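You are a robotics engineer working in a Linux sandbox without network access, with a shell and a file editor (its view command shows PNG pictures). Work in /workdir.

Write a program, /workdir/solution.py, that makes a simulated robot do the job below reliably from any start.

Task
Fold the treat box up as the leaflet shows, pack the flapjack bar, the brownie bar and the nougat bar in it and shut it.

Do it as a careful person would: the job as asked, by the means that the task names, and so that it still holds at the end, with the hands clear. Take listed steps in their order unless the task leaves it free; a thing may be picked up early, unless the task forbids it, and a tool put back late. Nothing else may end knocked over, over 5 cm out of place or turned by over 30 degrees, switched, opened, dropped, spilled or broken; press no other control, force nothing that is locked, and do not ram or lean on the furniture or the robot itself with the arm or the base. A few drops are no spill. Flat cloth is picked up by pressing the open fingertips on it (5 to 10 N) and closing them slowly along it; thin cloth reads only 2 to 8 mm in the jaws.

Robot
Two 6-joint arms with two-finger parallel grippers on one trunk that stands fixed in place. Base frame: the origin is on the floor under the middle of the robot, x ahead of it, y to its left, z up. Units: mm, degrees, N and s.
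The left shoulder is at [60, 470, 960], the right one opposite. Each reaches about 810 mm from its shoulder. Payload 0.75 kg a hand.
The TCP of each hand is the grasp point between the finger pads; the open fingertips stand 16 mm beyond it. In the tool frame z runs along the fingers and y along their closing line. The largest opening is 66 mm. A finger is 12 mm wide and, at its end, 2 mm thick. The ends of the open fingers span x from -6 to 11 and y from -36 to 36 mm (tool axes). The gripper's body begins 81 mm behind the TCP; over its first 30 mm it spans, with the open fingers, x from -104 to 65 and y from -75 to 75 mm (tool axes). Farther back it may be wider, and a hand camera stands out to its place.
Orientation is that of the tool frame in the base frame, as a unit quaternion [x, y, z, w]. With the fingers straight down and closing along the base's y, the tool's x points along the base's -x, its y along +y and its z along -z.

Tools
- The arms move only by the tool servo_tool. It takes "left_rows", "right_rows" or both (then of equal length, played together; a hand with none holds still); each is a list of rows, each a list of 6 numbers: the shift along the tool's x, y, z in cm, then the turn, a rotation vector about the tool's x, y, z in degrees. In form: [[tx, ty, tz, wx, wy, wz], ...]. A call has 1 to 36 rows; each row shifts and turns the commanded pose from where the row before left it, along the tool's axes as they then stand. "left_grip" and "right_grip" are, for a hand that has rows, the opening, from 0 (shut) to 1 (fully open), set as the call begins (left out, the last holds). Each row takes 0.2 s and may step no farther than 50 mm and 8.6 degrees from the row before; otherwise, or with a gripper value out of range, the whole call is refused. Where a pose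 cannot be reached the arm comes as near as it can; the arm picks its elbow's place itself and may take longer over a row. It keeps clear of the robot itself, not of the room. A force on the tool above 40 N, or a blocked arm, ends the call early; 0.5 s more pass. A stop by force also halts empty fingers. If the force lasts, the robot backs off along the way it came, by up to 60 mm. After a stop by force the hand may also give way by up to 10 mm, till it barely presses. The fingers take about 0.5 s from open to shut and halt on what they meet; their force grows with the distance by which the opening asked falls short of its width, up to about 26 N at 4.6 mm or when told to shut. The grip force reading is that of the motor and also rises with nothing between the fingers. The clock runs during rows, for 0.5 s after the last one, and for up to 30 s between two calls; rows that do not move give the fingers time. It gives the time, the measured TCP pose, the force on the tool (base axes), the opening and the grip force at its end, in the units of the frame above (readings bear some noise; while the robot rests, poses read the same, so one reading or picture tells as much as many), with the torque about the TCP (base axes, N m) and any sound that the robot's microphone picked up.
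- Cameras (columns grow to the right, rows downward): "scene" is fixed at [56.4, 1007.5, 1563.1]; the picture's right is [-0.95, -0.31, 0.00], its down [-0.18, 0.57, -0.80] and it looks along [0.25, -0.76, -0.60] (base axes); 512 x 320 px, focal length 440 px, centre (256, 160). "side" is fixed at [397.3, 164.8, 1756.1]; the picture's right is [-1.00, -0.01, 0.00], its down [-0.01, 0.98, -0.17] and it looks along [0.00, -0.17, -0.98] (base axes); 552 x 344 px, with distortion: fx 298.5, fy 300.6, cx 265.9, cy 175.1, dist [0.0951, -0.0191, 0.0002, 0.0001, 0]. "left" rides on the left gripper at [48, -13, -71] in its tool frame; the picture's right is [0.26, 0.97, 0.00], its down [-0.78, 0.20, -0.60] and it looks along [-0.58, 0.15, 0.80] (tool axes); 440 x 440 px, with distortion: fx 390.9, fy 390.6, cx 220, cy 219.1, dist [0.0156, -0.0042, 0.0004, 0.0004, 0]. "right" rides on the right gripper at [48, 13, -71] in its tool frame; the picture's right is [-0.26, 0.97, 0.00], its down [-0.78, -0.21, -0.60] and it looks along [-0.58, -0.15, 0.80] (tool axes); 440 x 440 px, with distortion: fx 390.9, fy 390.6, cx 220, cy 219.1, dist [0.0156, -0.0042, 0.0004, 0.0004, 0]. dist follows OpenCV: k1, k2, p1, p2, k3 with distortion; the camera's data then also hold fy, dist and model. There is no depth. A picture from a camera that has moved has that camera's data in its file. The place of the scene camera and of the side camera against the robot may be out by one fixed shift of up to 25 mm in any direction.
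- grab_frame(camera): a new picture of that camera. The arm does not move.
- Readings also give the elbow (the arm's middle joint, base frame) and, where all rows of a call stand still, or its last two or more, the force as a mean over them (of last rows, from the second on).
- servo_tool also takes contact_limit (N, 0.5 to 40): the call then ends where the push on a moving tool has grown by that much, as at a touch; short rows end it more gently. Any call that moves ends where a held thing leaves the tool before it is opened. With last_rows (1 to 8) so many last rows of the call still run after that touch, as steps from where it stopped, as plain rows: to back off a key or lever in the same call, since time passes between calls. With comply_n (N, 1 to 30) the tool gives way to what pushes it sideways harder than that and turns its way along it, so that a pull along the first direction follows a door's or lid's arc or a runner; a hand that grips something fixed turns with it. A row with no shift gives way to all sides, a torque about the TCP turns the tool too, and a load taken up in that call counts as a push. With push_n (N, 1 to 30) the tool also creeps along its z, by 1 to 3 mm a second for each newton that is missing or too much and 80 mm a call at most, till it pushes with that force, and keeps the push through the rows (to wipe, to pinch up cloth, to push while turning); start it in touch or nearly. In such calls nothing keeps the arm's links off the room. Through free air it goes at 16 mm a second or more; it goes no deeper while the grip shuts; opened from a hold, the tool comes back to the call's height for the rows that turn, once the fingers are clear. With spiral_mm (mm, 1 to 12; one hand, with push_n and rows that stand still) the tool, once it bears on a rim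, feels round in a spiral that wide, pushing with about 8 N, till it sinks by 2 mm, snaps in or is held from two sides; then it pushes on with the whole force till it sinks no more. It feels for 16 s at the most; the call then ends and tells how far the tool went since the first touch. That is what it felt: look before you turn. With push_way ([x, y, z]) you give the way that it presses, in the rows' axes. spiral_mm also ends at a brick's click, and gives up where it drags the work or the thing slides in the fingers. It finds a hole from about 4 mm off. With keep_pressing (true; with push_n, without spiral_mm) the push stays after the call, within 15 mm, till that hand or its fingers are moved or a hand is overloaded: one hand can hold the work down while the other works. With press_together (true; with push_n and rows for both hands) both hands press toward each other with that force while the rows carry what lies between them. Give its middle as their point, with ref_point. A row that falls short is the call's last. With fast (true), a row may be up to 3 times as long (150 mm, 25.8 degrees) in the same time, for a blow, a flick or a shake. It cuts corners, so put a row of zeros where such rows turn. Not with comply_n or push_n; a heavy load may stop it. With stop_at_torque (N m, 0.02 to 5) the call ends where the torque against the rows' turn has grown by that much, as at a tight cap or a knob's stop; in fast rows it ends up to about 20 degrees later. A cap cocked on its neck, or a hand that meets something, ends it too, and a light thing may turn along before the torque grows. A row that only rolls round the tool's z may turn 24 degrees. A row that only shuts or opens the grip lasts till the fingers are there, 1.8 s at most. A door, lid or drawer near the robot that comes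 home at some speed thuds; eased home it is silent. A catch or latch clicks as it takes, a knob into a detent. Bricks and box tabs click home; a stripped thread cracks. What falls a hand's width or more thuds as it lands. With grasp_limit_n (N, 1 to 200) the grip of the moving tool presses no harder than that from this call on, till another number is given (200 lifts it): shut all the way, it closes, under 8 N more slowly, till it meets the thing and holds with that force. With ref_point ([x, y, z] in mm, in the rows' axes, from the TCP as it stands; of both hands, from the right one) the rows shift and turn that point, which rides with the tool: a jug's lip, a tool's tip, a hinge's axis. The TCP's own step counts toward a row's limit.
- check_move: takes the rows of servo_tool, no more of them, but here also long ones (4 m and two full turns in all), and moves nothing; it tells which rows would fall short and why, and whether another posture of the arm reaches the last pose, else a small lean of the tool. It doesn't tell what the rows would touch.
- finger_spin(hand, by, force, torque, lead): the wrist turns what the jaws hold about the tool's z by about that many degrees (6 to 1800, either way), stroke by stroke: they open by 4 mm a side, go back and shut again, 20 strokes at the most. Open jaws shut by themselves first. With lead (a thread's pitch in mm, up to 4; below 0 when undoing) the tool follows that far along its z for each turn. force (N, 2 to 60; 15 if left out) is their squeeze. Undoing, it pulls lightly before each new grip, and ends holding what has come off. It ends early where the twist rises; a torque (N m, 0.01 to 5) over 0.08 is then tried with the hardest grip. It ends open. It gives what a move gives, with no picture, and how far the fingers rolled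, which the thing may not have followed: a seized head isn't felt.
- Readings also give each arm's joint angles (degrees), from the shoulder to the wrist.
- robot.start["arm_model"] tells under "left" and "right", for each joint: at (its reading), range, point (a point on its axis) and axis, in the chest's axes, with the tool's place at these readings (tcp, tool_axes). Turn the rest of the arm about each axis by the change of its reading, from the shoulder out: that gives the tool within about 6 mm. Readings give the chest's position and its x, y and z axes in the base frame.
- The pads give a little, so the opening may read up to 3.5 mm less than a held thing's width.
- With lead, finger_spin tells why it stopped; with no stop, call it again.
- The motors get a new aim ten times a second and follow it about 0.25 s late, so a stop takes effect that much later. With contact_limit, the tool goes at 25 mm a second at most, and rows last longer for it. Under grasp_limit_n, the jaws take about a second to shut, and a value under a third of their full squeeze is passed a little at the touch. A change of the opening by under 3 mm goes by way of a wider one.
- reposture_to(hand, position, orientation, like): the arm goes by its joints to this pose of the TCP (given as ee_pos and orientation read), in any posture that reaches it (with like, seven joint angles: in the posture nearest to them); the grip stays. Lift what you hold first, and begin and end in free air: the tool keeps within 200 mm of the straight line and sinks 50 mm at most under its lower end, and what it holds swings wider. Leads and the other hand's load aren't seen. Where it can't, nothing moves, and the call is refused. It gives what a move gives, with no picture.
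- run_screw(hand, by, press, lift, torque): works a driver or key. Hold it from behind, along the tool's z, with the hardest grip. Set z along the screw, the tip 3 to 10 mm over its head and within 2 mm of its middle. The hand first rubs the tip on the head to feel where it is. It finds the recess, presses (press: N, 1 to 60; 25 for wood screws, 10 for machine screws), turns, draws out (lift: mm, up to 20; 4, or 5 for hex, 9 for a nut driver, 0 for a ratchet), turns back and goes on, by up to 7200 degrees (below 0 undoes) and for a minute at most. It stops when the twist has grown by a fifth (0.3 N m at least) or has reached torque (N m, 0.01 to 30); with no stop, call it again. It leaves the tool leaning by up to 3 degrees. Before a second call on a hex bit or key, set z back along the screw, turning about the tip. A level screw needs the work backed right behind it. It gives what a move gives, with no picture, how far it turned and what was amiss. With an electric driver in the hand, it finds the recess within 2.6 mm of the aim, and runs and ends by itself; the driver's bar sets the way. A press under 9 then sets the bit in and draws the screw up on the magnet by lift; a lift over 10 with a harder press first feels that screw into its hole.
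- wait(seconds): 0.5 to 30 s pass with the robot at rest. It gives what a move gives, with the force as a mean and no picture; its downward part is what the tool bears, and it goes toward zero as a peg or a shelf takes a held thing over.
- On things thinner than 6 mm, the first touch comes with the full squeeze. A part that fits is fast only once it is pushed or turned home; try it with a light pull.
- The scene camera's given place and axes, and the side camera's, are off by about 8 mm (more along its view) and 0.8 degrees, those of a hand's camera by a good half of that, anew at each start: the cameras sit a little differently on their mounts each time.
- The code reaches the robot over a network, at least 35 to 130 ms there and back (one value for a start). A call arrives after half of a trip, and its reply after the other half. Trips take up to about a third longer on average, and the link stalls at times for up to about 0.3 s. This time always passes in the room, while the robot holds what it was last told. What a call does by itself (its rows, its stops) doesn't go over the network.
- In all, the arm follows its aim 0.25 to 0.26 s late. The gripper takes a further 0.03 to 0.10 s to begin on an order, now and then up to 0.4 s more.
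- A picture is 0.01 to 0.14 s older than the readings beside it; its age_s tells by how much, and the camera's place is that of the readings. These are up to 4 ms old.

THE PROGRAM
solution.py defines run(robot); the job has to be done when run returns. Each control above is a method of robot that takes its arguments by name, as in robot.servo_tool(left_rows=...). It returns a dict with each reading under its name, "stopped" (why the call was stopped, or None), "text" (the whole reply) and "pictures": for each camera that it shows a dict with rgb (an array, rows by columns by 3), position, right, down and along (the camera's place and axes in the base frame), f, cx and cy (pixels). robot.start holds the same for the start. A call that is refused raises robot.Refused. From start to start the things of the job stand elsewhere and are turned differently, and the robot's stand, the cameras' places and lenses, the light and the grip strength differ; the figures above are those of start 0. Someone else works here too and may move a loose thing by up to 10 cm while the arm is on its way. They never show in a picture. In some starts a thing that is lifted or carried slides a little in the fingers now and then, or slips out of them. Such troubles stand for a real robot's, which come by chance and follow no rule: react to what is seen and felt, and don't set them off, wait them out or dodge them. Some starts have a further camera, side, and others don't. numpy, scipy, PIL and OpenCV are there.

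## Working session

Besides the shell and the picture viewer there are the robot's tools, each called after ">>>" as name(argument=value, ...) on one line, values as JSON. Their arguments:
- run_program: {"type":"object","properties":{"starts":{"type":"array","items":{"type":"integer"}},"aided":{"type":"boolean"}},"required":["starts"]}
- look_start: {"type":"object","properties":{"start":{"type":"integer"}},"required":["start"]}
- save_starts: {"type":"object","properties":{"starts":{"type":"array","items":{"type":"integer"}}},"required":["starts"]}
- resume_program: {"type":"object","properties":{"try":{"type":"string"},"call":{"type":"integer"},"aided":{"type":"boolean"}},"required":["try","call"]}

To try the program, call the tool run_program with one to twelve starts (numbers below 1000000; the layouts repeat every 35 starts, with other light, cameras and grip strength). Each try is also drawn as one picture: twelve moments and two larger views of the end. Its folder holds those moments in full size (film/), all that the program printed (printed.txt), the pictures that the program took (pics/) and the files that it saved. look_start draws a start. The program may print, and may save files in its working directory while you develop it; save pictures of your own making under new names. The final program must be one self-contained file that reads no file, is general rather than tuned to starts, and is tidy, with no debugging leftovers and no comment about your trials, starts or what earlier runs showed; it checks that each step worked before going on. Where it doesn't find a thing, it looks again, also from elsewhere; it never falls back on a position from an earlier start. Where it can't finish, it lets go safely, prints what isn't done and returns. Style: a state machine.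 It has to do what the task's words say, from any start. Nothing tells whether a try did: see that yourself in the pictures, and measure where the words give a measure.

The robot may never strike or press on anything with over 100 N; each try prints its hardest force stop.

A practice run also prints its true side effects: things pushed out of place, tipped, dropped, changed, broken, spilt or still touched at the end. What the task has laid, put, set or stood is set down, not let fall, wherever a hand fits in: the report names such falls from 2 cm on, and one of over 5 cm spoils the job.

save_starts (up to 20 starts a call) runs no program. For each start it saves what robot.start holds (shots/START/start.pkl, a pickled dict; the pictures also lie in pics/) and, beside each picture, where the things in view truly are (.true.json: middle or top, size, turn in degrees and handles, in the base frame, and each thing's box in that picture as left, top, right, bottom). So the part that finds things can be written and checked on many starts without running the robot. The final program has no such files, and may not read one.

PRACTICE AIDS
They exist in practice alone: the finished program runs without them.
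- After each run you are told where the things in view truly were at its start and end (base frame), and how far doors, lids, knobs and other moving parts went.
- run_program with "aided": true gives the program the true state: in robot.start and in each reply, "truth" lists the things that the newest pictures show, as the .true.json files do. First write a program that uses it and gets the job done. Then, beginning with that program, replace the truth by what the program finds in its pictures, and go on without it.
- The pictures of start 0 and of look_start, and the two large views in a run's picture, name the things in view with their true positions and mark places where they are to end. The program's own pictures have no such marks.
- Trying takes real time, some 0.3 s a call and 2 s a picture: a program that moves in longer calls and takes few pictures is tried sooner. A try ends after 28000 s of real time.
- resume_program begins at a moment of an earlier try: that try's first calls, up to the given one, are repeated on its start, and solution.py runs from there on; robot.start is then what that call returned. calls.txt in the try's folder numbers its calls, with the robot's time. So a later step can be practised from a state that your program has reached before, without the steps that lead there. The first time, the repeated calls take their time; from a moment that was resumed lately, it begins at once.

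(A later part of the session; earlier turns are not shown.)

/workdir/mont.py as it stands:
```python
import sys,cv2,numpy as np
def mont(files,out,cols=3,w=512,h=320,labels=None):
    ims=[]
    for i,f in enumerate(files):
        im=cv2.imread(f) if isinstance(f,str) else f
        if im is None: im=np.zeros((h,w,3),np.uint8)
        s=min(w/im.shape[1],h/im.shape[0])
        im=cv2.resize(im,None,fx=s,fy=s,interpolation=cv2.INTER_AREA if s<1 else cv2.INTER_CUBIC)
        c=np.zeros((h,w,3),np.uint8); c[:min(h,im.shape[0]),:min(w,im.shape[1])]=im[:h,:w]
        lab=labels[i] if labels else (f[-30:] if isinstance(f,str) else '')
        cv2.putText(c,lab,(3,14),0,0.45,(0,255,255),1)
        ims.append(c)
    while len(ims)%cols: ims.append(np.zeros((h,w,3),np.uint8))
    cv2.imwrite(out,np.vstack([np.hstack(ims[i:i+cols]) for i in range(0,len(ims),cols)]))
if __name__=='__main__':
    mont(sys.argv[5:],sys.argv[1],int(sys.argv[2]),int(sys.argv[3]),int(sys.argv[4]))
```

View /workdir/runs/003_start0/film.png

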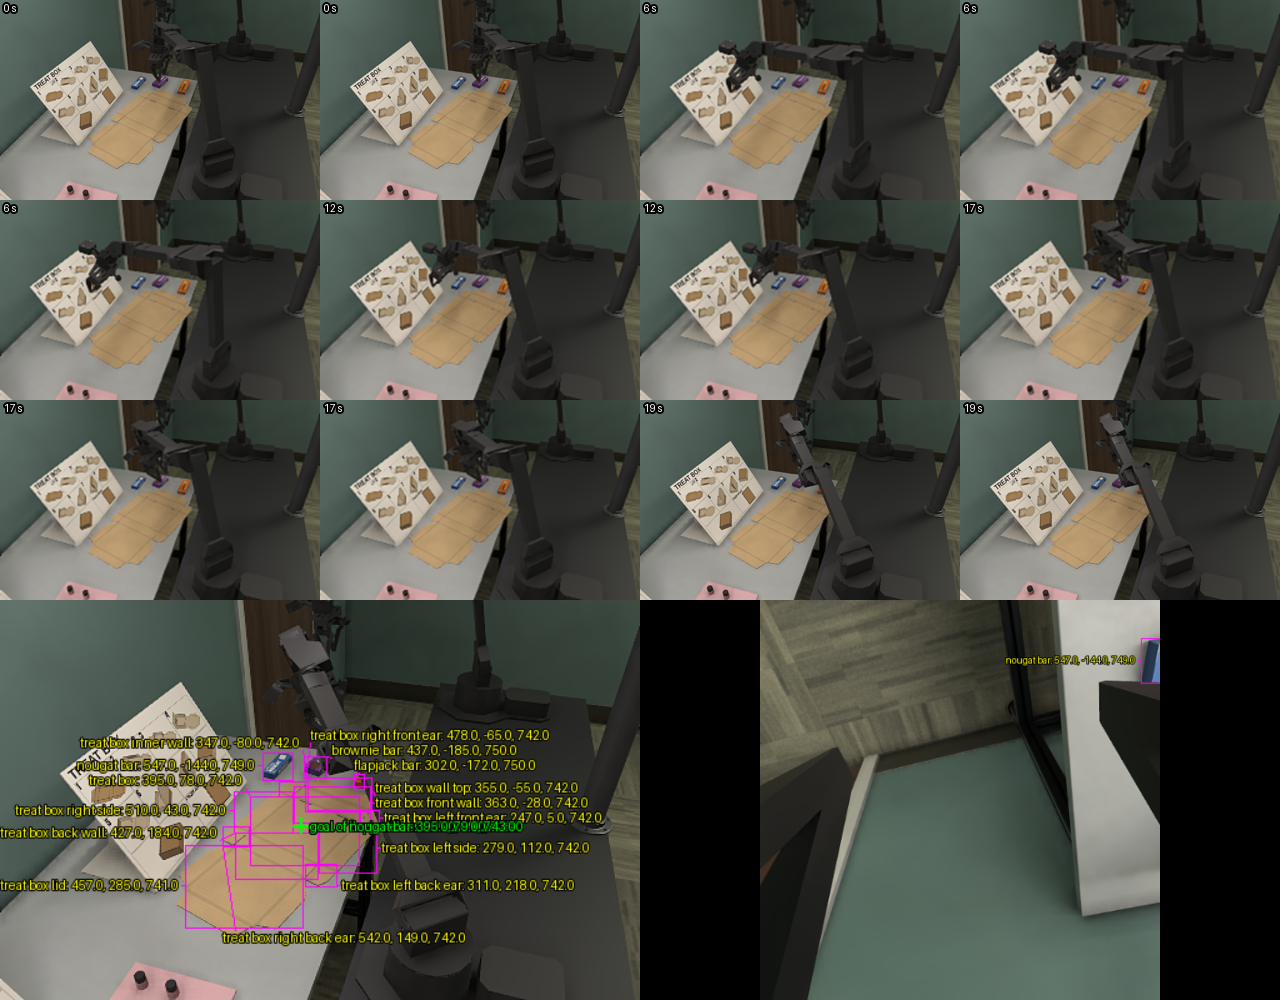

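```bash
cd /workdir && mkdir -p src && cat > src/kin.py <<'E'
import numpy as np
import cv2
from scipy.spatial.transform import Rotation as Rot

# ---------------------------------------------------------------- geometry

def rot_x(deg):
    c, s = np.cos(np.radians(deg)), np.sin(np.radians(deg))
    return np.array([[1, 0, 0], [0, c, -s], [0, s, c]])


def rot_y(deg):
    c, s = np.cos(np.radians(deg)), np.sin(np.radians(deg))
    return np.array([[c, 0, s], [0, 1, 0], [-s, 0, c]])


def rot_z(deg):
    c, s = np.cos(np.radians(deg)), np.sin(np.radians(deg))
    return np.array([[c, -s, 0], [s, c, 0], [0, 0, 1]])


def rot_vec(deg3):
    return cv2.Rodrigues(np.radians(np.asarray(deg3, float)))[0]


def vec_of(R):
    return np.degrees(Rot.from_matrix(R).as_rotvec())


def unit(v):
    v = np.asarray(v, float)
    return v / max(np.linalg.norm(v), 1e-12)


def frame(p=(0, 0, 0), R=None):
    T = np.eye(4)
    T[:3, 3] = p
    if R is not None:
        T[:3, :3] = R
    return T


def inverse(T):
    return frame(-T[:3, :3].T @ T[:3, 3], T[:3, :3].T)


def apply(T, pts):
    return np.asarray(pts, float) @ T[:3, :3].T + T[:3, 3]


def wrap(deg):
    return (deg + 180.0) % 360.0 - 180.0


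def blend(A, B, s):
    turn = vec_of(A[:3, :3].T @ B[:3, :3])
    return frame(A[:3, 3] + s * (B[:3, 3] - A[:3, 3]), A[:3, :3] @ rot_vec(s * turn))


def gap_between(A, B):
    return np.linalg.norm(A[:3, 3] - B[:3, 3]), np.linalg.norm(vec_of(A[:3, :3].T @ B[:3, :3]))


# ---------------------------------------------------------------- kinematics

UPPER_ARM = np.array([59.55, 0.0, 300.0])
FOREARM = 300.0
HAND = 199.74
JOINT_LOW = np.array([-175.0, -104.0, 2.0, -175.0, -105.0, -175.0])
JOINT_HIGH = np.array([175.0, 70.0, 178.0, 175.0, 126.0, 175.0])
JOINT_SIGN = {'left': np.array([-1, 1, 1, -1, 1, -1.0]), 'right': np.ones(6)}
SHOULDER = {'left': np.array([60.0, 470.0, 960.0]), 'right': np.array([60.0, -470.0, 960.0])}


def read_joints(reply, hand):
    return np.delete(np.array(reply[hand + '_joint angles'], float), 2) * JOINT_SIGN[hand]


def arm_chain(shoulder, q):
    """The tool frame, and a point on and the direction of each joint's axis."""
    R0 = rot_z(q[0])
    R1 = R0 @ rot_y(q[1])
    elbow = shoulder + R1 @ UPPER_ARM
    R2 = R1 @ rot_y(q[2] - 90)
    wrist = elbow + R2[:, 0] * FOREARM
    R3 = R2 @ rot_x(q[3])
    R4 = R3 @ rot_y(q[4])
    tool = frame(wrist + R4[:, 0] * HAND, R4 @ rot_x(q[5]) @ rot_y(90))
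    points = np.array([shoulder, shoulder, elbow, wrist, wrist, wrist])
    axes = np.array([R0[:, 2], R0[:, 1], R0[:, 1], R2[:, 0], R3[:, 1], R4[:, 0]])
    return tool, points, axes


def arm_joints(shoulder, T, near=None):
    """Joint angles for a tool frame (elbow up), or None where it is out of reach."""
    w = T[:3, 3] - HAND * T[:3, 2] - shoulder
    reach, upper = np.linalg.norm(w), np.linalg.norm(UPPER_ARM)
    if reach > upper + FOREARM - 1e-3:
        return None
    offset = np.degrees(np.arctan2(UPPER_ARM[0], UPPER_ARM[2]))
    at_shoulder = np.degrees(np.arccos((upper ** 2 + reach ** 2 - FOREARM ** 2) / (2 * upper * reach)))
    at_elbow = np.degrees(np.arccos((upper ** 2 + FOREARM ** 2 - reach ** 2) / (2 * upper * FOREARM)))
    q0 = np.degrees(np.arctan2(w[1], w[0]))
    q1 = np.degrees(np.arctan2(np.hypot(w[0], w[1]), w[2])) - at_shoulder - offset
    q2 = 180 - at_elbow + offset
    W = (rot_z(q0) @ rot_y(q1 + q2 - 90)).T @ T[:3, :3] @ rot_y(-90)
    q4 = np.degrees(np.arccos(np.clip(W[0, 0], -1, 1)))
    q3 = np.degrees(np.arctan2(W[1, 0], -W[2, 0]))
    q5 = np.degrees(np.arctan2(W[0, 1], W[0, 2]))
    q = np.array([q0, q1, q2, q3, q4, q5])
    if near is not None:
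        other = np.array([q0, q1, q2, wrap(q3 + 180), -q4, wrap(q5 + 180)])
        if np.abs(other - near).sum() < np.abs(q - near).sum():
            return other
    return q
E
cat > t1.py <<'E'
import sys; sys.path.insert(0,'src')
from kin import *
import pickle
for s in range(4):
    d=pickle.load(open(f'shots/{s}/start.pkl','rb'))
    for h in ['left','right']:
        q=np.delete(d['arm_model'][h]['at'],2)*JOINT_SIGN[h]
        sh=np.array(d['chest position'])+d['arm_model'][h]['point'][1]
        T=arm_chain(sh,q)[0]
        M=frame(d[h+'_ee_pos'],Rot.from_quat(d[h+'_orientation']).as_matrix())
        p=d['pictures'][h]; C=frame(p['position'],np.array([p['right'],p['down'],p['along']]).T)
        X=inverse(T)@C
        print(sh,np.round(gap_between(T,M),2),np.round(arm_joints(sh,T)-q,3),np.round(X[:3,3],2),np.round(vec_of(X[:3,:3]),2))
E
python3 t1.py
```

```text
[ 60. 470. 960.] [0.13 0.06] [ 0. -0. -0.  0.  0.  0.] [ 48.92 -12.75 -71.12] [-31.15 -24.03  72.39]
[  60. -470.  960.] [0.07 0.08] [ 0.  0. -0. -0.  0.  0.] [ 48.57  11.94 -71.24] [-25.7  -33.44 100.83]
[ 59.9 470.  960. ] [0.44 0.07] [ 0.  0.  0. -0. -0.  0.] [ 48.21 -13.18 -71.26] [-31.18 -24.09  72.33]
[  59.9 -470.   960. ] [0.44 0.11] [ 0. -0. -0.  0.  0. -0.] [ 47.28  12.32 -71.09] [-25.72 -33.52 100.79]
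[ 60.2 469.9 959.8] [0.39 0.1 ] [-0. -0.  0.  0.  0.  0.] [ 47.64 -11.8  -71.47] [-31.25 -24.08  72.3 ]
[  60.2 -470.1  959.8] [0.59 0.04] [ 0.  0.  0. -0.  0.  0.] [ 48.68  13.83 -71.63] [-25.79 -33.47 100.76]
[ 60.1 470.1 960. ] [0.26 0.07] [ 0.  0. -0.  0.  0.  0.] [ 49.45 -12.9  -69.95] [-31.26 -23.93  72.37]
[  60.1 -469.9  960. ] [0.16 0.16] [ 0. -0. -0.  0.  0.  0.] [ 48.16  13.59 -71.3 ] [-25.8  -33.32 100.84]
```

```bash
cd /workdir && cat > src/dev0.py <<'E'
from kin import *
import pickle
CAM={'left':frame([48,-13,-71],rot_vec([-31.2,-24.05,72.35])),'right':frame([48,13,-71],rot_vec([-25.75,-33.45,100.8]))}
def meas(r,h): return frame(r[h+'_ee_pos'],Rot.from_quat(r[h+'_orientation']).as_matrix())
def ori(head=0,lean=0,spin=0):
    "fingers point down, leaning by lean toward heading; spin about tool z"
    return rot_z(head)@rot_y(180-lean)@rot_z(spin)
def ok(h,T,m=3):
    q=arm_joints(SHOULDER[h],T)
    return q is not None and (q>JOINT_LOW+m).all() and (q<JOINT_HIGH-m).all() and q[2]>30
class Bot:
    def __init__(s,robot):
        s.robot=robot; s.r=robot.start; s.cmd={h:meas(s.r,h) for h in SHOULDER}; s.log=[]
    def rows(s,h,poses):
        out=[];A=s.cmd[h]
        for B in poses:
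            X=inverse(A)@B; out.append([float(x) for x in list(X[:3,3]/10)+list(vec_of(X[:3,:3]))]); A=B
        s.cmd[h]=A
        return out
    def go(s,h,T,step=30,turn=8,still=0,**k):
        A=s.cmd[h]; d,a=gap_between(A,T); n=int(max(1,np.ceil(d/step),np.ceil(a/turn)))
        poses=[blend(A,T,(i+1)/n) for i in range(n)]+[T]*still
        return s.play(h,poses,**k)
    def play(s,h,poses,**k):
        for i in range(0,len(poses),36):
            s.r=s.robot.servo_tool(**{h+'_rows':s.rows(h,poses[i:i+36])},**k)
            s.log.append(dict(kind='move',hand=h,path=poses[i:i+36],cmd=s.cmd[h].copy(),r=s.r))
            if s.r['stopped']: print('STOP',s.r['stopped']); break
        return s.r
    def pic(s,c):
        g=s.robot.grab_frame(camera=c)
        s.log.append(dict(kind='pic',cam=c,p=g['pictures'][c],truth=g.get('truth'),r=s.r))
        return g
    def save(s): pickle.dump(s.log,open('log.pkl','wb'))
E
cat > solution.py <<'E'
import sys; sys.path.insert(0,'/workdir/src')
from dev0 import *
def run(robot):
    b=Bot(robot)
    t={x['name']:x for x in robot.start['truth']}['treat box']
    B=frame(t['centre'],rot_z(t['yaw']))
    rng=np.random.default_rng(1)
    park={'left':frame([330,430,1000],ori(-20,0)),'right':frame([330,-400,1000],ori(20,0))}
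    b.go('right',park['right'])
    for h in ['left','right']:
        n=0
        while n<24:
            aim=apply(B,[rng.uniform(-60,60),rng.uniform(-100,140),0])
            v=aim-SHOULDER[h]; hd=np.degrees(np.arctan2(v[1],v[0]))
            R=ori(hd+rng.uniform(-60,60),rng.uniform(-30,45),rng.uniform(-170,170))
            C=frame([0,0,0],R)@CAM[h]
            if C[2,2]>-0.6: continue
            T=frame(aim-C[:3,2]*rng.uniform(200,350)-C[:3,3],R)
            if T[2,3]<810 or T[0,3]>500 or T[0,3]<300 or (T[:3,3]-100*T[:3,2])[0]<320 or (T[:3,3]-100*T[:3,2])[0]>500: continue
            path=[blend(b.cmd[h],T,s) for s in np.linspace(0,1,20)]
            if not all(ok(h,P) for P in path[1:]): continue
            Q=np.array([arm_joints(SHOULDER[h],P) for P in path])
            if np.abs(np.diff(Q,axis=0)).max()>20 or Q[:,4].min()<15: continue
            b.go(h,T,still=1); b.pic(h); n+=1
        b.go(h,frame(park[h][:3,3],rot_z(20 if h=='left' else -20)@b.cmd[h][:3,:3]))
    b.save()
E
```

```text
(no output)
```

>>> run_program(starts=[4,27,33], aided=true)

```text
start 4: the program ran to its end; ended at 148 s after 99 calls; force stops 0; side effects: none; picture: runs/004_start4/film.png
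truly, at the start (base frame, mm): treat box middle [401.0, 48.0, 741.0], turned 4.0 degrees; flapjack bar middle [337.0, -173.0, 752.0], turned 42.0 degrees; treat box inside top [401.0, 50.0, 743.0], turned 4.0 degrees; brownie bar middle [468.0, -188.0, 752.0], turned 67.0 degrees; nougat bar middle [657.0, -158.0, 749.0], turned 159.0 degrees; treat box left side middle [280.0, 40.0, 741.0], turned to 0.0 degrees (shut 90.0, open 0.0); treat box left back ear middle [273.0, 150.0, 741.0], turned to 0.0 degrees (shut 90.0, open 0.0); treat box back wall middle [394.0, 159.0, 741.0], turned to 0.0 degrees (shut 90.0, open 0.0); treat box inner wall middle [412.0, -116.0, 741.0], turned to -0.0 degrees (shut 90.0, open 0.0); treat box front wall middle [408.0, -62.0, 742.0], turned to 0.0 degrees (shut 90.0, open 0.0); treat box left front ear middle [288.0, -72.0, 741.0], turned to -0.0 degrees (shut 90.0, open 0.0); treat box wall top middle [410.0, -90.0, 742.0], turned to -0.0 degrees (shut 90.0, open 0.0); treat box left lid wing middle [276.0, 260.0, 741.0], turned to 0.0 degrees (shut 90.0, open 0.0); treat box lid middle [386.0, 264.0, 741.0], turned to 0.0 degrees (shut 90.0, open 0.0); treat box right side middle [521.0, 56.0, 741.0], turned to -0.0 degrees (shut 90.0, open 0.0); treat box right back ear middle [514.0, 166.0, 741.0], turned to 0.0 degrees (shut 90.0, open 0.0)
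truly, at the end (base frame, mm): treat box middle [401.0, 48.0, 741.0], turned 4.0 degrees; flapjack bar middle [337.0, -173.0, 752.0], turned 42.0 degrees; treat box inside top [401.0, 50.0, 743.0], turned 4.0 degrees; brownie bar middle [468.0, -188.0, 752.0], turned 67.0 degrees; nougat bar middle [657.0, -158.0, 749.0], turned 159.0 degrees; treat box lid flap middle [380.0, 365.0, 741.0], turned to 0.0 degrees (shut 90.0, open 0.0); thumb screw middle [465.0, 565.0, 763.0], turned 90.0 degrees; treat box lid middle [386.0, 264.0, 741.0], turned to 0.0 degrees (shut 90.0, open 0.0); treat box left lid wing middle [276.0, 260.0, 741.0], turned to 0.0 degrees (shut 90.0, open 0.0); thumb screw middle [525.0, 565.0, 763.0], turned 90.0 degrees; face plate middle [390.0, 670.0, 761.0], turned -90.0 degrees; treat box right lid wing middle [497.0, 275.0, 741.0], turned to 0.0 degrees (shut 90.0, open 0.0); parts pad middle [465.0, 640.0, 750.0], turned -90.0 degrees; camera cover middle [493.0, 670.0, 755.0], turned -90.0 degrees; treat box back wall middle [394.0, 159.0, 741.0], turned to 0.0 degrees (shut 90.0, open 0.0); treat box left back ear middle [273.0, 150.0, 741.0], turned to 0.0 degrees (shut 90.0, open 0.0)
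truly, parts that move: treat box left side turns from 90 (shut) to 0 (open) degrees: 0 at the start, 0 to 0 on the way, 0 at the end; treat box left back ear turns from 90 (shut) to 0 (open) degrees: 0 at the start, 0 to 0 on the way, 0 at the end; treat box back wall turns from 90 (shut) to 0 (open) degrees: 0 at the start, 0 to 0 on the way, 0 at the end; treat box inner wall turns from 90 (shut) to 0 (open) degrees: -0 at the start, -0 to -0 on the way, -0 at the end; treat box front wall turns from 90 (shut) to 0 (open) degrees: 0 at the start, 0 to 0 on the way, 0 at the end; treat box left front ear turns from 90 (shut) to 0 (open) degrees: -0 at the start, -0 to -0 on the way, -0 at the end; treat box wall top turns from 90 (shut) to 0 (open) degrees: -0 at the start, -0 to -0 on the way, -0 at the end; treat box left lid wing turns from 90 (shut) to 0 (open) degrees: 0 at the start, 0 to 0 on the way, 0 at the end

start 27: the program ran to its end; ended at 153 s after 99 calls; force stops 0; side effects: none; picture: runs/004_start27/film.png
truly, at the start (base frame, mm): treat box middle [447.0, 51.0, 741.0], turned 0.0 degrees; flapjack bar middle [320.0, -190.0, 750.0], turned -71.0 degrees; treat box inside top [447.0, 52.0, 743.0], turned 0.0 degrees; brownie bar middle [450.0, -221.0, 750.0], turned -124.0 degrees; nougat bar middle [565.0, -273.0, 749.0], turned -108.0 degrees; treat box left side middle [326.0, 51.0, 741.0], turned to 0.0 degrees (shut 90.0, open 0.0); treat box left front ear middle [325.0, -61.0, 741.0], turned to -0.0 degrees (shut 90.0, open 0.0); treat box front wall middle [446.0, -60.0, 741.0], turned to -0.0 degrees (shut 90.0, open 0.0); treat box wall top middle [446.0, -88.0, 741.0], turned to -0.0 degrees (shut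 90.0, open 0.0); treat box left back ear middle [327.0, 161.0, 741.0], turned to 0.0 degrees (shut 90.0, open 0.0); treat box inner wall middle [446.0, -114.0, 741.0], turned to 0.0 degrees (shut 90.0, open 0.0); treat box back wall middle [447.0, 161.0, 741.0], turned to -0.0 degrees (shut 90.0, open 0.0); treat box right side middle [567.0, 50.0, 741.0], turned to 0.0 degrees (shut 90.0, open 0.0); treat box right front ear middle [566.0, -63.0, 741.0], turned to -0.0 degrees (shut 90.0, open 0.0); treat box left lid wing middle [337.0, 271.0, 741.0], turned to 0.0 degrees (shut 90.0, open 0.0); treat box right back ear middle [568.0, 160.0, 741.0], turned to 0.0 degrees (shut 90.0, open 0.0)
truly, at the end (base frame, mm): treat box middle [447.0, 51.0, 741.0], turned 0.0 degrees; flapjack bar middle [320.0, -190.0, 750.0], turned -71.0 degrees; treat box inside top [447.0, 52.0, 743.0], turned 0.0 degrees; brownie bar middle [450.0, -221.0, 750.0], turned -124.0 degrees; nougat bar middle [565.0, -273.0, 749.0], turned -108.0 degrees; thumb screw middle [465.0, 465.0, 763.0], turned 90.0 degrees; face plate middle [390.0, 570.0, 761.0], turned -90.0 degrees; treat box lid flap middle [448.0, 368.0, 741.0], turned to 0.0 degrees (shut 90.0, open 0.0); treat box left lid wing middle [337.0, 271.0, 741.0], turned to 0.0 degrees (shut 90.0, open 0.0); thumb screw middle [525.0, 465.0, 763.0], turned 90.0 degrees; parts pad middle [465.0, 540.0, 750.0], turned -90.0 degrees; camera cover middle [493.0, 570.0, 755.0], turned -90.0 degrees; treat box lid middle [448.0, 267.0, 741.0], turned to 0.0 degrees (shut 90.0, open 0.0); treat box left back ear middle [327.0, 161.0, 741.0], turned to 0.0 degrees (shut 90.0, open 0.0); treat box right lid wing middle [558.0, 269.0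, 741.0], turned to 0.0 degrees (shut 90.0, open 0.0); treat box back wall middle [447.0, 161.0, 741.0], turned to -0.0 degrees (shut 90.0, open 0.0)
truly, parts that move: treat box left side turns from 90 (shut) to 0 (open) degrees: 0 at the start, 0 to 0 on the way, 0 at the end; treat box left front ear turns from 90 (shut) to 0 (open) degrees: -0 at the start, -0 to -0 on the way, -0 at the end; treat box front wall turns from 90 (shut) to 0 (open) degrees: -0 at the start, -0 to -0 on the way, -0 at the end; treat box wall top turns from 90 (shut) to 0 (open) degrees: -0 at the start, -0 to -0 on the way, -0 at the end; treat box left back ear turns from 90 (shut) to 0 (open) degrees: 0 at the start, 0 to 0 on the way, 0 at the end; treat box inner wall turns from 90 (shut) to 0 (open) degrees: 0 at the start, 0 to 0 on the way, 0 at the end; treat box back wall turns from 90 (shut) to 0 (open) degrees: -0 at the start, -0 to -0 on the way, -0 at the end; treat box right side turns from 90 (shut) to 0 (open) degrees: 0 at the start, 0 to 0 on the way, 0 at the end

start 33: the program ran to its end; ended at 146 s after 99 calls; force stops 0; side effects: none; picture: runs/004_start33/film.png
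truly, at the start (base frame, mm): treat box middle [399.0, 50.0, 741.0], turned 8.0 degrees; flapjack bar middle [302.0, -222.0, 750.0], turned -78.0 degrees; treat box inside top [399.0, 52.0, 743.0], turned 8.0 degrees; brownie bar middle [428.0, -182.0, 750.0], turned 100.0 degrees; nougat bar middle [510.0, -220.0, 749.0], turned 74.0 degrees; treat box back wall middle [384.0, 160.0, 741.0], turned to -0.0 degrees (shut 90.0, open 0.0); treat box left back ear middle [265.0, 143.0, 741.0], turned to 0.0 degrees (shut 90.0, open 0.0); treat box left side middle [279.0, 34.0, 741.0], turned to 0.0 degrees (shut 90.0, open 0.0); treat box inner wall middle [421.0, -113.0, 741.0], turned to 0.0 degrees (shut 90.0, open 0.0); treat box wall top middle [418.0, -87.0, 741.0], turned to -0.0 degrees (shut 90.0, open 0.0); treat box lid middle [370.0, 264.0, 741.0], turned to 0.0 degrees (shut 90.0, open 0.0); treat box left front ear middle [295.0, -78.0, 741.0], turned to -0.0 degrees (shut 90.0, open 0.0); treat box front wall middle [414.0, -60.0, 741.0], turned to -0.0 degrees (shut 90.0, open 0.0); treat box left lid wing middle [260.0, 253.0, 741.0], turned to 0.0 degrees (shut 90.0, open 0.0); treat box right back ear middle [504.0, 176.0, 741.0], turned to 0.0 degrees (shut 90.0, open 0.0); treat box right side middle [519.0, 66.0, 741.0], turned to 0.0 degrees (shut 90.0, open 0.0)
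truly, at the end (base frame, mm): treat box middle [399.0, 50.0, 741.0], turned 8.0 degrees; flapjack bar middle [302.0, -222.0, 750.0], turned -78.0 degrees; treat box inside top [399.0, 52.0, 743.0], turned 8.0 degrees; brownie bar middle [428.0, -182.0, 750.0], turned 100.0 degrees; nougat bar middle [510.0, -220.0, 749.0], turned 74.0 degrees; thumb screw middle [415.0, 515.0, 763.0], turned 90.0 degrees; treat box lid flap middle [356.0, 364.0, 741.0], turned to 0.0 degrees (shut 90.0, open 0.0); thumb screw middle [475.0, 515.0, 763.0], turned 90.0 degrees; face plate middle [340.0, 620.0, 761.0], turned -90.0 degrees; treat box lid middle [370.0, 264.0, 741.0], turned to 0.0 degrees (shut 90.0, open 0.0); parts pad middle [415.0, 590.0, 750.0], turned -90.0 degrees; treat box left lid wing middle [260.0, 253.0, 741.0], turned to 0.0 degrees (shut 90.0, open 0.0); camera cover middle [443.0, 620.0, 755.0], turned -90.0 degrees; treat box right lid wing middle [479.0, 282.0, 741.0], turned to 0.0 degrees (shut 90.0, open 0.0); treat box back wall middle [384.0, 160.0, 741.0], turned to -0.0 degrees (shut 90.0, open 0.0); treat box left back ear middle [265.0, 143.0, 741.0], turned to 0.0 degrees (shut 90.0, open 0.0)
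truly, parts that move: treat box back wall turns from 90 (shut) to 0 (open) degrees: -0 at the start, -0 to -0 on the way, -0 at the end; treat box left back ear turns from 90 (shut) to 0 (open) degrees: 0 at the start, 0 to 0 on the way, 0 at the end; treat box left side turns from 90 (shut) to 0 (open) degrees: 0 at the start, 0 to 0 on the way, 0 at the end; treat box inner wall turns from 90 (shut) to 0 (open) degrees: 0 at the start, 0 to 0 on the way, 0 at the end; treat box wall top turns from 90 (shut) to 0 (open) degrees: -0 at the start, -0 to -0 on the way, -0 at the end; treat box lid turns from 90 (shut) to 0 (open) degrees: 0 at the start, 0 to 0 on the way, 0 at the end; treat box left front ear turns from 90 (shut) to 0 (open) degrees: -0 at the start, -0 to -0 on the way, -0 at the end; treat box front wall turns from 90 (shut) to 0 (open) degrees: -0 at the start, -0 to -0 on the way, -0 at the end
```

```bash
cd /workdir; ls -la --time-style=full-iso runs/004_start*/{solution.py,log.pkl,film.png} | cut -c25-; python3 mont.py tmp/a.png 6 240 240 $(ls runs/004_start27/pics/*left.png | sed -n 2,13p) $(ls runs/004_start27/pics/*right.png | sed -n 2,13p)
```

```text
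  1261999 1970-01-01 00:00:00.000000000 +0000 runs/004_start27/film.png
 28392928 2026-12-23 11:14:48.504391293 +0000 runs/004_start27/log.pkl
     1329 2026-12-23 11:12:22.292468443 +0000 runs/004_start27/solution.py
  1325258 1970-01-01 00:00:00.000000000 +0000 runs/004_start33/film.png
 28389074 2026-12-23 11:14:45.764391162 +0000 runs/004_start33/log.pkl
     1329 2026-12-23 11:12:25.479086982 +0000 runs/004_start33/solution.py
  1247312 1970-01-01 00:00:00.000000000 +0000 runs/004_start4/film.png
 28396941 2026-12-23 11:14:52.052391463 +0000 runs/004_start4/log.pkl
     1329 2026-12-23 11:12:26.098797215 +0000 runs/004_start4/solution.py
```

View /workdir/tmp/a.png

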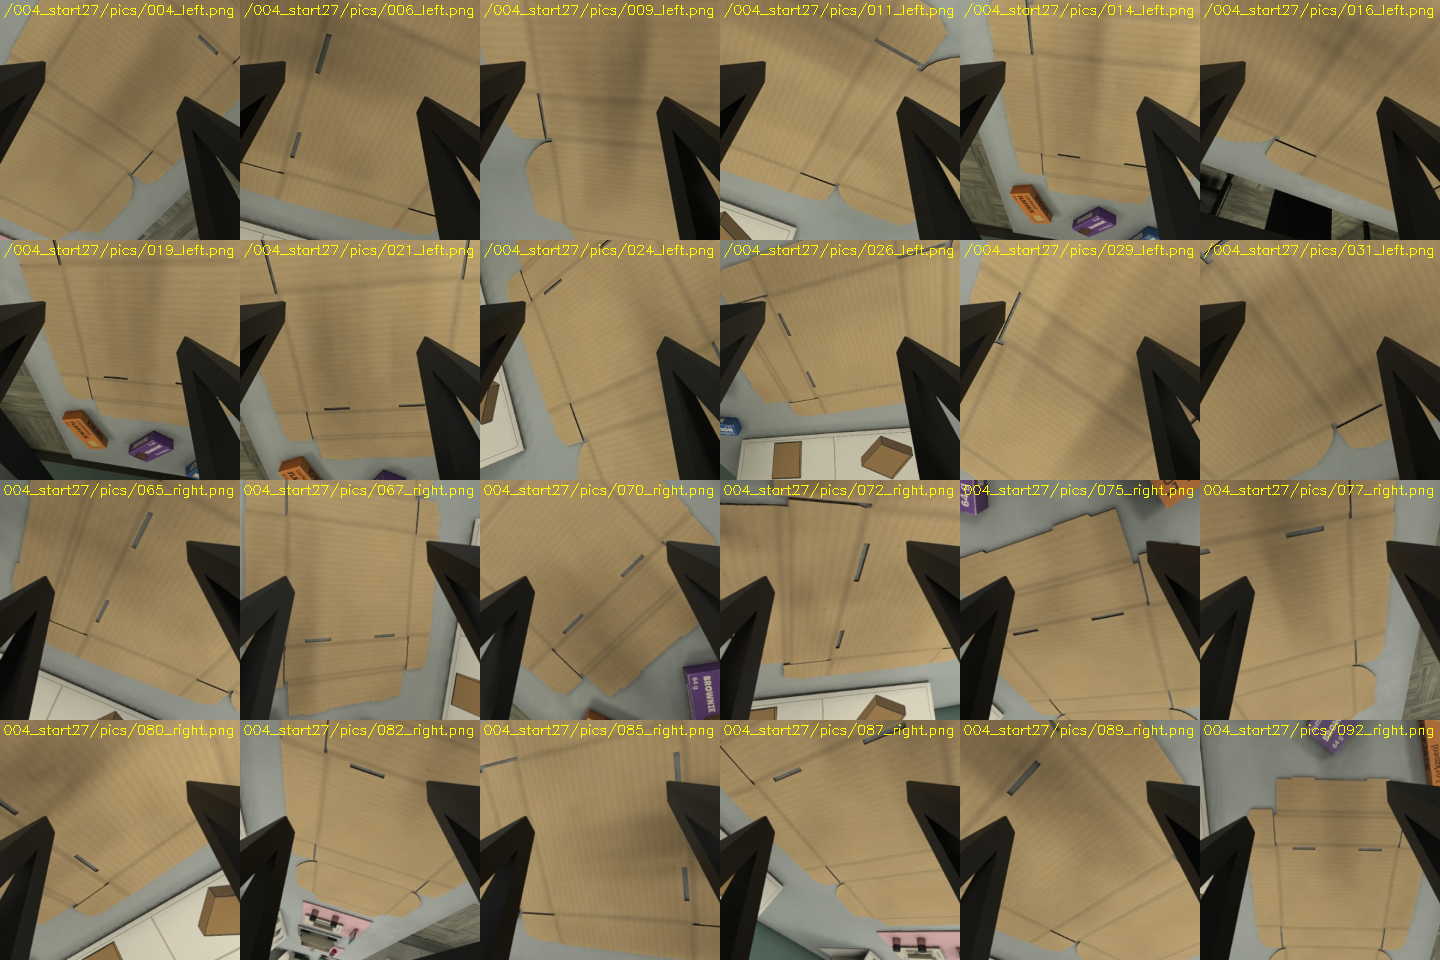

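```bash
cd /workdir && cat > mosaic.py <<'E'
import sys; sys.path.insert(0,'src')
from dev0 import *
from scipy.ndimage import map_coordinates, gaussian_filter1d
def proj(p,C,P):
    X=apply(inverse(C),P); z=np.maximum(X[...,2],1e-3); x=X[...,0]/z; y=X[...,1]/z
    k=p.get('dist',np.zeros(5)); r2=np.minimum(x*x+y*y,2)
    d=1+k[0]*r2+k[1]*r2*r2+k[4]*r2**3
    return np.stack([p['f']*(x*d+2*k[2]*x*y+k[3]*(r2+2*x*x))+p['cx']-.5,p.get('fy',p['f'])*(y*d+k[2]*(r2+2*y*y)+2*k[3]*x*y)+p['cy']-.5],-1)
half=[(0,-186),(93,-186),(93,-142),(135,-142),(144.7,-83),(144.7,83),(140,125),(125,137),(92,137),(115,150),(129,185),(129,280),(92,297),(77,337),(0,337)]
creases=[((96.5,-80),(96.5,80)),((-96.5,-80),(-96.5,80)),((-90,86.6),(90,86.6)),((-25,-86.6),(25,-86.6)),((-88,134.7),(88,134.7)),((-88,297.7),(88,297.7)),((91.9,140),(91.9,290)),((-91.9,140),(-91.9,290))]+[((s*102,t*83.2),(s*140,t*83.2)) for s in(1,-1) for t in (1,-1)]
def samples(segs,step=5):
    P=[];N=[]
    for a,b in segs:
        a=np.array(a,float);b=np.array(b,float);n=max(1,int(np.linalg.norm(b-a)/step));t=unit(b-a)
        for i in range(n): P.append([*(a+(b-a)*(i+.5)/n),1.5]);N.append([t[1],-t[0],0])
    return np.array(P),np.array(N)
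def fit(p,C,half,wout=1):
    poly=half+[(-x,y) for x,y in half[::-1][1:-1]]
    Po,No=samples(list(zip(poly,poly[1:]+poly[:1]))); Pc,Nc=samples(creases,4)
    im=cv2.GaussianBlur(p['rgb'].astype(np.float32),(0,0),1.0)
    ch=(im[...,0]-im[...,2])/(im[...,0]+im[...,2]+20); L=np.log(cv2.GaussianBlur(im.mean(2),(0,0),1.5)+5)
    dark=cv2.dilate((im.max(2)<55).astype(np.uint8),np.ones((7,7)))
    for rad in [50,30,20,10,6,4,4]:
        obs=[]
        for kind,P,N in [(0,Po,No),(1,Pc,Nc)]:
            if kind==1 and rad>10: continue
            P=P.copy()
            if kind==0: P[((C[:3,3]-P)*N).sum(1)>0,2]=-1.5
            T=np.cross(N,[0,0,1]); u=proj(p,C,P); t=proj(p,C,P+T)-u; n=np.stack([t[:,1],-t[:,0]],1); n/=np.linalg.norm(n,axis=1)[:,None]+1e-9
            n*=np.sign(((proj(p,C,P+N)-u)*n).sum(1))[:,None]
            s=np.arange(-rad-10,rad+10.1,.5); U=u[:,None]+s[None,:,None]*n[:,None]
            pr=map_coordinates(ch if kind==0 else L,[U[...,1],U[...,0]],order=1,cval=np.nan)
            dk=map_coordinates(dark,[U[...,1],U[...,0]],order=0,cval=1)
            R=-gaussian_filter1d(pr,2,axis=1,order=1)/.01 if kind==0 else gaussian_filter1d(pr,4,axis=1,order=2,truncate=5)/.0004
            R=np.nan_to_num(R)*(dk==0); R=R[:,20:-20]; j=R.argmax(1); g=(R.max(1)>1)&(j>0)&(j<R.shape[1]-1)
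            obs.append((P[g],n[g],(u+s[20:-20][j][:,None]*n)[g],np.full(g.sum(),wout if kind==0 else 1.)))
        P,n,u,w=[np.concatenate(x) for x in zip(*obs)]
        if len(P)<20: return None,0,9
        for it in range(5):
            f=lambda x:((proj(p,C@frame(x[:3],rot_vec(x[3:])),P)-u)*n).sum(1)
            r=f(np.zeros(6)); J=np.array([(f(e*.01)-r)/.01 for e in np.eye(6)]).T
            W=w/(1+(r/(rad/4))**2)
            x=-np.linalg.solve(J.T@(J*W[:,None])+np.eye(6)*rad*.05,J.T@(W*r)); C=C@frame(x[:3],rot_vec(x[3:]))
    return C,len(P),np.median(np.abs(r))
if __name__=='__main__':
    S=3; X,Y=np.meshgrid(np.arange(-160*S,160*S)/S,np.arange(-200*S,350*S)/S,indexing='ij'); G=np.stack([X,Y,X*0+1.5],-1)
    acc=0;ws=0
    for s in [27,33]:
        log=pickle.load(open(f'runs/004_start{s}/log.pkl','rb'))
        for e in log:
            if e['kind']!='pic': continue
            t={x['name']:x for x in e['truth']}['treat box']; B=frame(t['centre'],rot_z(t['yaw'])); p=e['p']
            C0=inverse(B)@frame(p['position'],np.array([p['right'],p['down'],p['along']]).T)
            C,n,res=fit(p,C0,half,.1)
            if C is None: continue
            h=e['cam']; E0=B@C0@inverse(CAM[h]); E=B@C@inverse(CAM[h])
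            if s==27: print(h,n,round(res,2),np.round(E[:3,3]-E0[:3,3]),np.round(vec_of(E[:3,:3]@E0[:3,:3].T),1))
            if res>.6 or n<130: continue
            u=proj(p,C,G).astype(np.float32); im=cv2.remap(p['rgb'],u[...,0],u[...,1],cv2.INTER_LINEAR).astype(float)
            m=cv2.erode(cv2.morphologyEx((p['rgb'].max(2)>60).astype(np.uint8),cv2.MORPH_CLOSE,np.ones((9,9))),np.ones((7,7)))
            v=C[:3,3]-G; w=cv2.remap(m,u[...,0],u[...,1],0)*(v[...,2]/np.linalg.norm(v,axis=-1))**20
            acc=acc+im*w[...,None]; ws=ws+w
    M=np.clip(acc/(ws[...,None]+1e-20),0,255).astype(np.uint8)[...,::-1].copy()
    cv2.imwrite('tmp/mosaic.png',M)
    for y in range(-200,350,20): cv2.line(M,((y+200)*S,470),((y+200)*S,490),(255,0,0)); cv2.putText(M,str(y),((y+200)*S-12,465),0,.4,(255,0,0))
    poly=half+[(-x,y) for x,y in half[::-1][1:-1]]
    cv2.polylines(M,[np.array([((y+200)*S,(x+160)*S) for x,y in poly],np.int32)],True,(0,0,255))
    cv2.imwrite('tmp/a.png',M)
E
time python3 mosaic.py
```

```text
left 343 0.49 [-3. -4.  7.] [-5.   1.   3.7]
left 167 0.46 [-6. -2.  6.] [-3.9  2.   3.9]
left 176 0.53 [-6. -4.  4.] [-4.8  1.   4.6]
left 273 0.5 [-7. -3.  3.] [-4.   0.9  5.1]
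left 259 0.49 [-0. -2.  3.] [-3.4  0.1  4.8]
left 189 0.52 [-1. -4.  2.] [-4.1 -1.1  4.9]
left 204 0.45 [ 3. -3.  5.] [-2.9  0.5  4.6]
left 207 0.48 [-1. -2.  1.] [-3.7  0.7  3.8]
left 244 0.5 [3. 7. 6.] [-2.5  1.1  6.7]
left 259 0.49 [-7. -2.  4.] [-3.9  1.7  4.4]
left 153 0.51 [-6. -5.  6.] [-4.6 -1.   4.7]
left 223 0.49 [-3. -2.  3.] [-3.   0.   5.6]
left 212 0.47 [-4. -0.  4.] [-3.4  0.8  5.6]
left 210 0.5 [-5. -1.  6.] [-4.3  1.8  5.4]
left 387 0.48 [-8. -5.  4.] [-4.   1.9  3.7]
left 180 0.5 [-3.  2.  7.] [-4.4  1.   5.5]
left 208 0.48 [-2. -1.  4.] [-3.5  0.3  5.3]
left 185 0.49 [-8. -2. -1.] [-3.9  0.4  4.6]
left 393 0.49 [-4. -2.  2.] [-3.9 -0.1  4.8]
left 356 0.47 [-5. -1.  2.] [-3.8 -0.7  4.9]
left 348 0.5 [-5. -3. -2.] [-5.3  1.9  2.5]
left 253 0.49 [-3. -1.  3.] [-3.6  0.7  5.3]
left 45 1.34 [7. 9. 6.] [ 4.9 -2.  -5. ]
right 190 0.5 [-2. -3.  3.] [ 0.6  1.6 -2.1]
right 307 0.5 [ 2. -4.  1.] [ 0.8  2.1 -2. ]
right 146 0.85 [ 8. -7.  1.] [ 1.8  3.2 -2.2]
right 151 0.48 [ 0. -4.  1.] [ 0.8  1.7 -2.7]
right 284 0.17 [-0. -5.  2.] [ 0.5  1.7 -2.7]
right 279 0.46 [ 2. -4.  8.] [-0.5  2.  -1.5]
right 111 0.48 [ 0. -3.  1.] [ 1.   1.7 -2.4]
right 473 0.41 [ 2. -6.  1.] [ 1.1  2.3 -2. ]
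right 201 0.48 [ 4. -7.  1.] [ 1.1  2.1 -2.2]
right 359 0.44 [-1. -6.  1.] [ 0.7  2.  -2.5]
right 256 0.48 [-1. -4.  3.] [ 0.4  2.  -2.3]
right 359 0.02 [ 0. -4.  2.] [ 0.8  1.6 -1.7]
right 312 0.48 [-1. -4.  3.] [ 0.6  2.2 -1.8]
right 457 0.48 [ 1. -5.  1.] [ 0.9  2.2 -1.8]
right 208 0.04 [ 4. -2.  7.] [ 1.   2.9 -1.8]
right 350 0.43 [ 0. -4.  3.] [ 0.6  2.4 -2.2]
right 504 0.48 [ 1. -4.  1.] [ 1.1  2.  -2.2]
right 407 0.49 [-0. -5.  2.] [ 0.5  2.2 -2.1]
right 114 0.49 [ 1. -3.  2.] [ 1.1  1.6 -2.2]
right 187 0.05 [-1. -5.  1.] [ 0.7  1.6 -2.8]
right 356 0.03 [-0. -4.  5.] [ 0.5  2.5 -2. ]
right 251 0.45 [-1. -3.  5.] [ 0.3  2.1 -1.8]
right 169 0.52 [-1. -5.  1.] [ 1.2  1.1 -1.7]
right 336 0.49 [ 3. -2.  6.] [ 1.2  2.4 -2.1]
real	0m18.492s
user	0m16.660s
sys	0m2.285s
```

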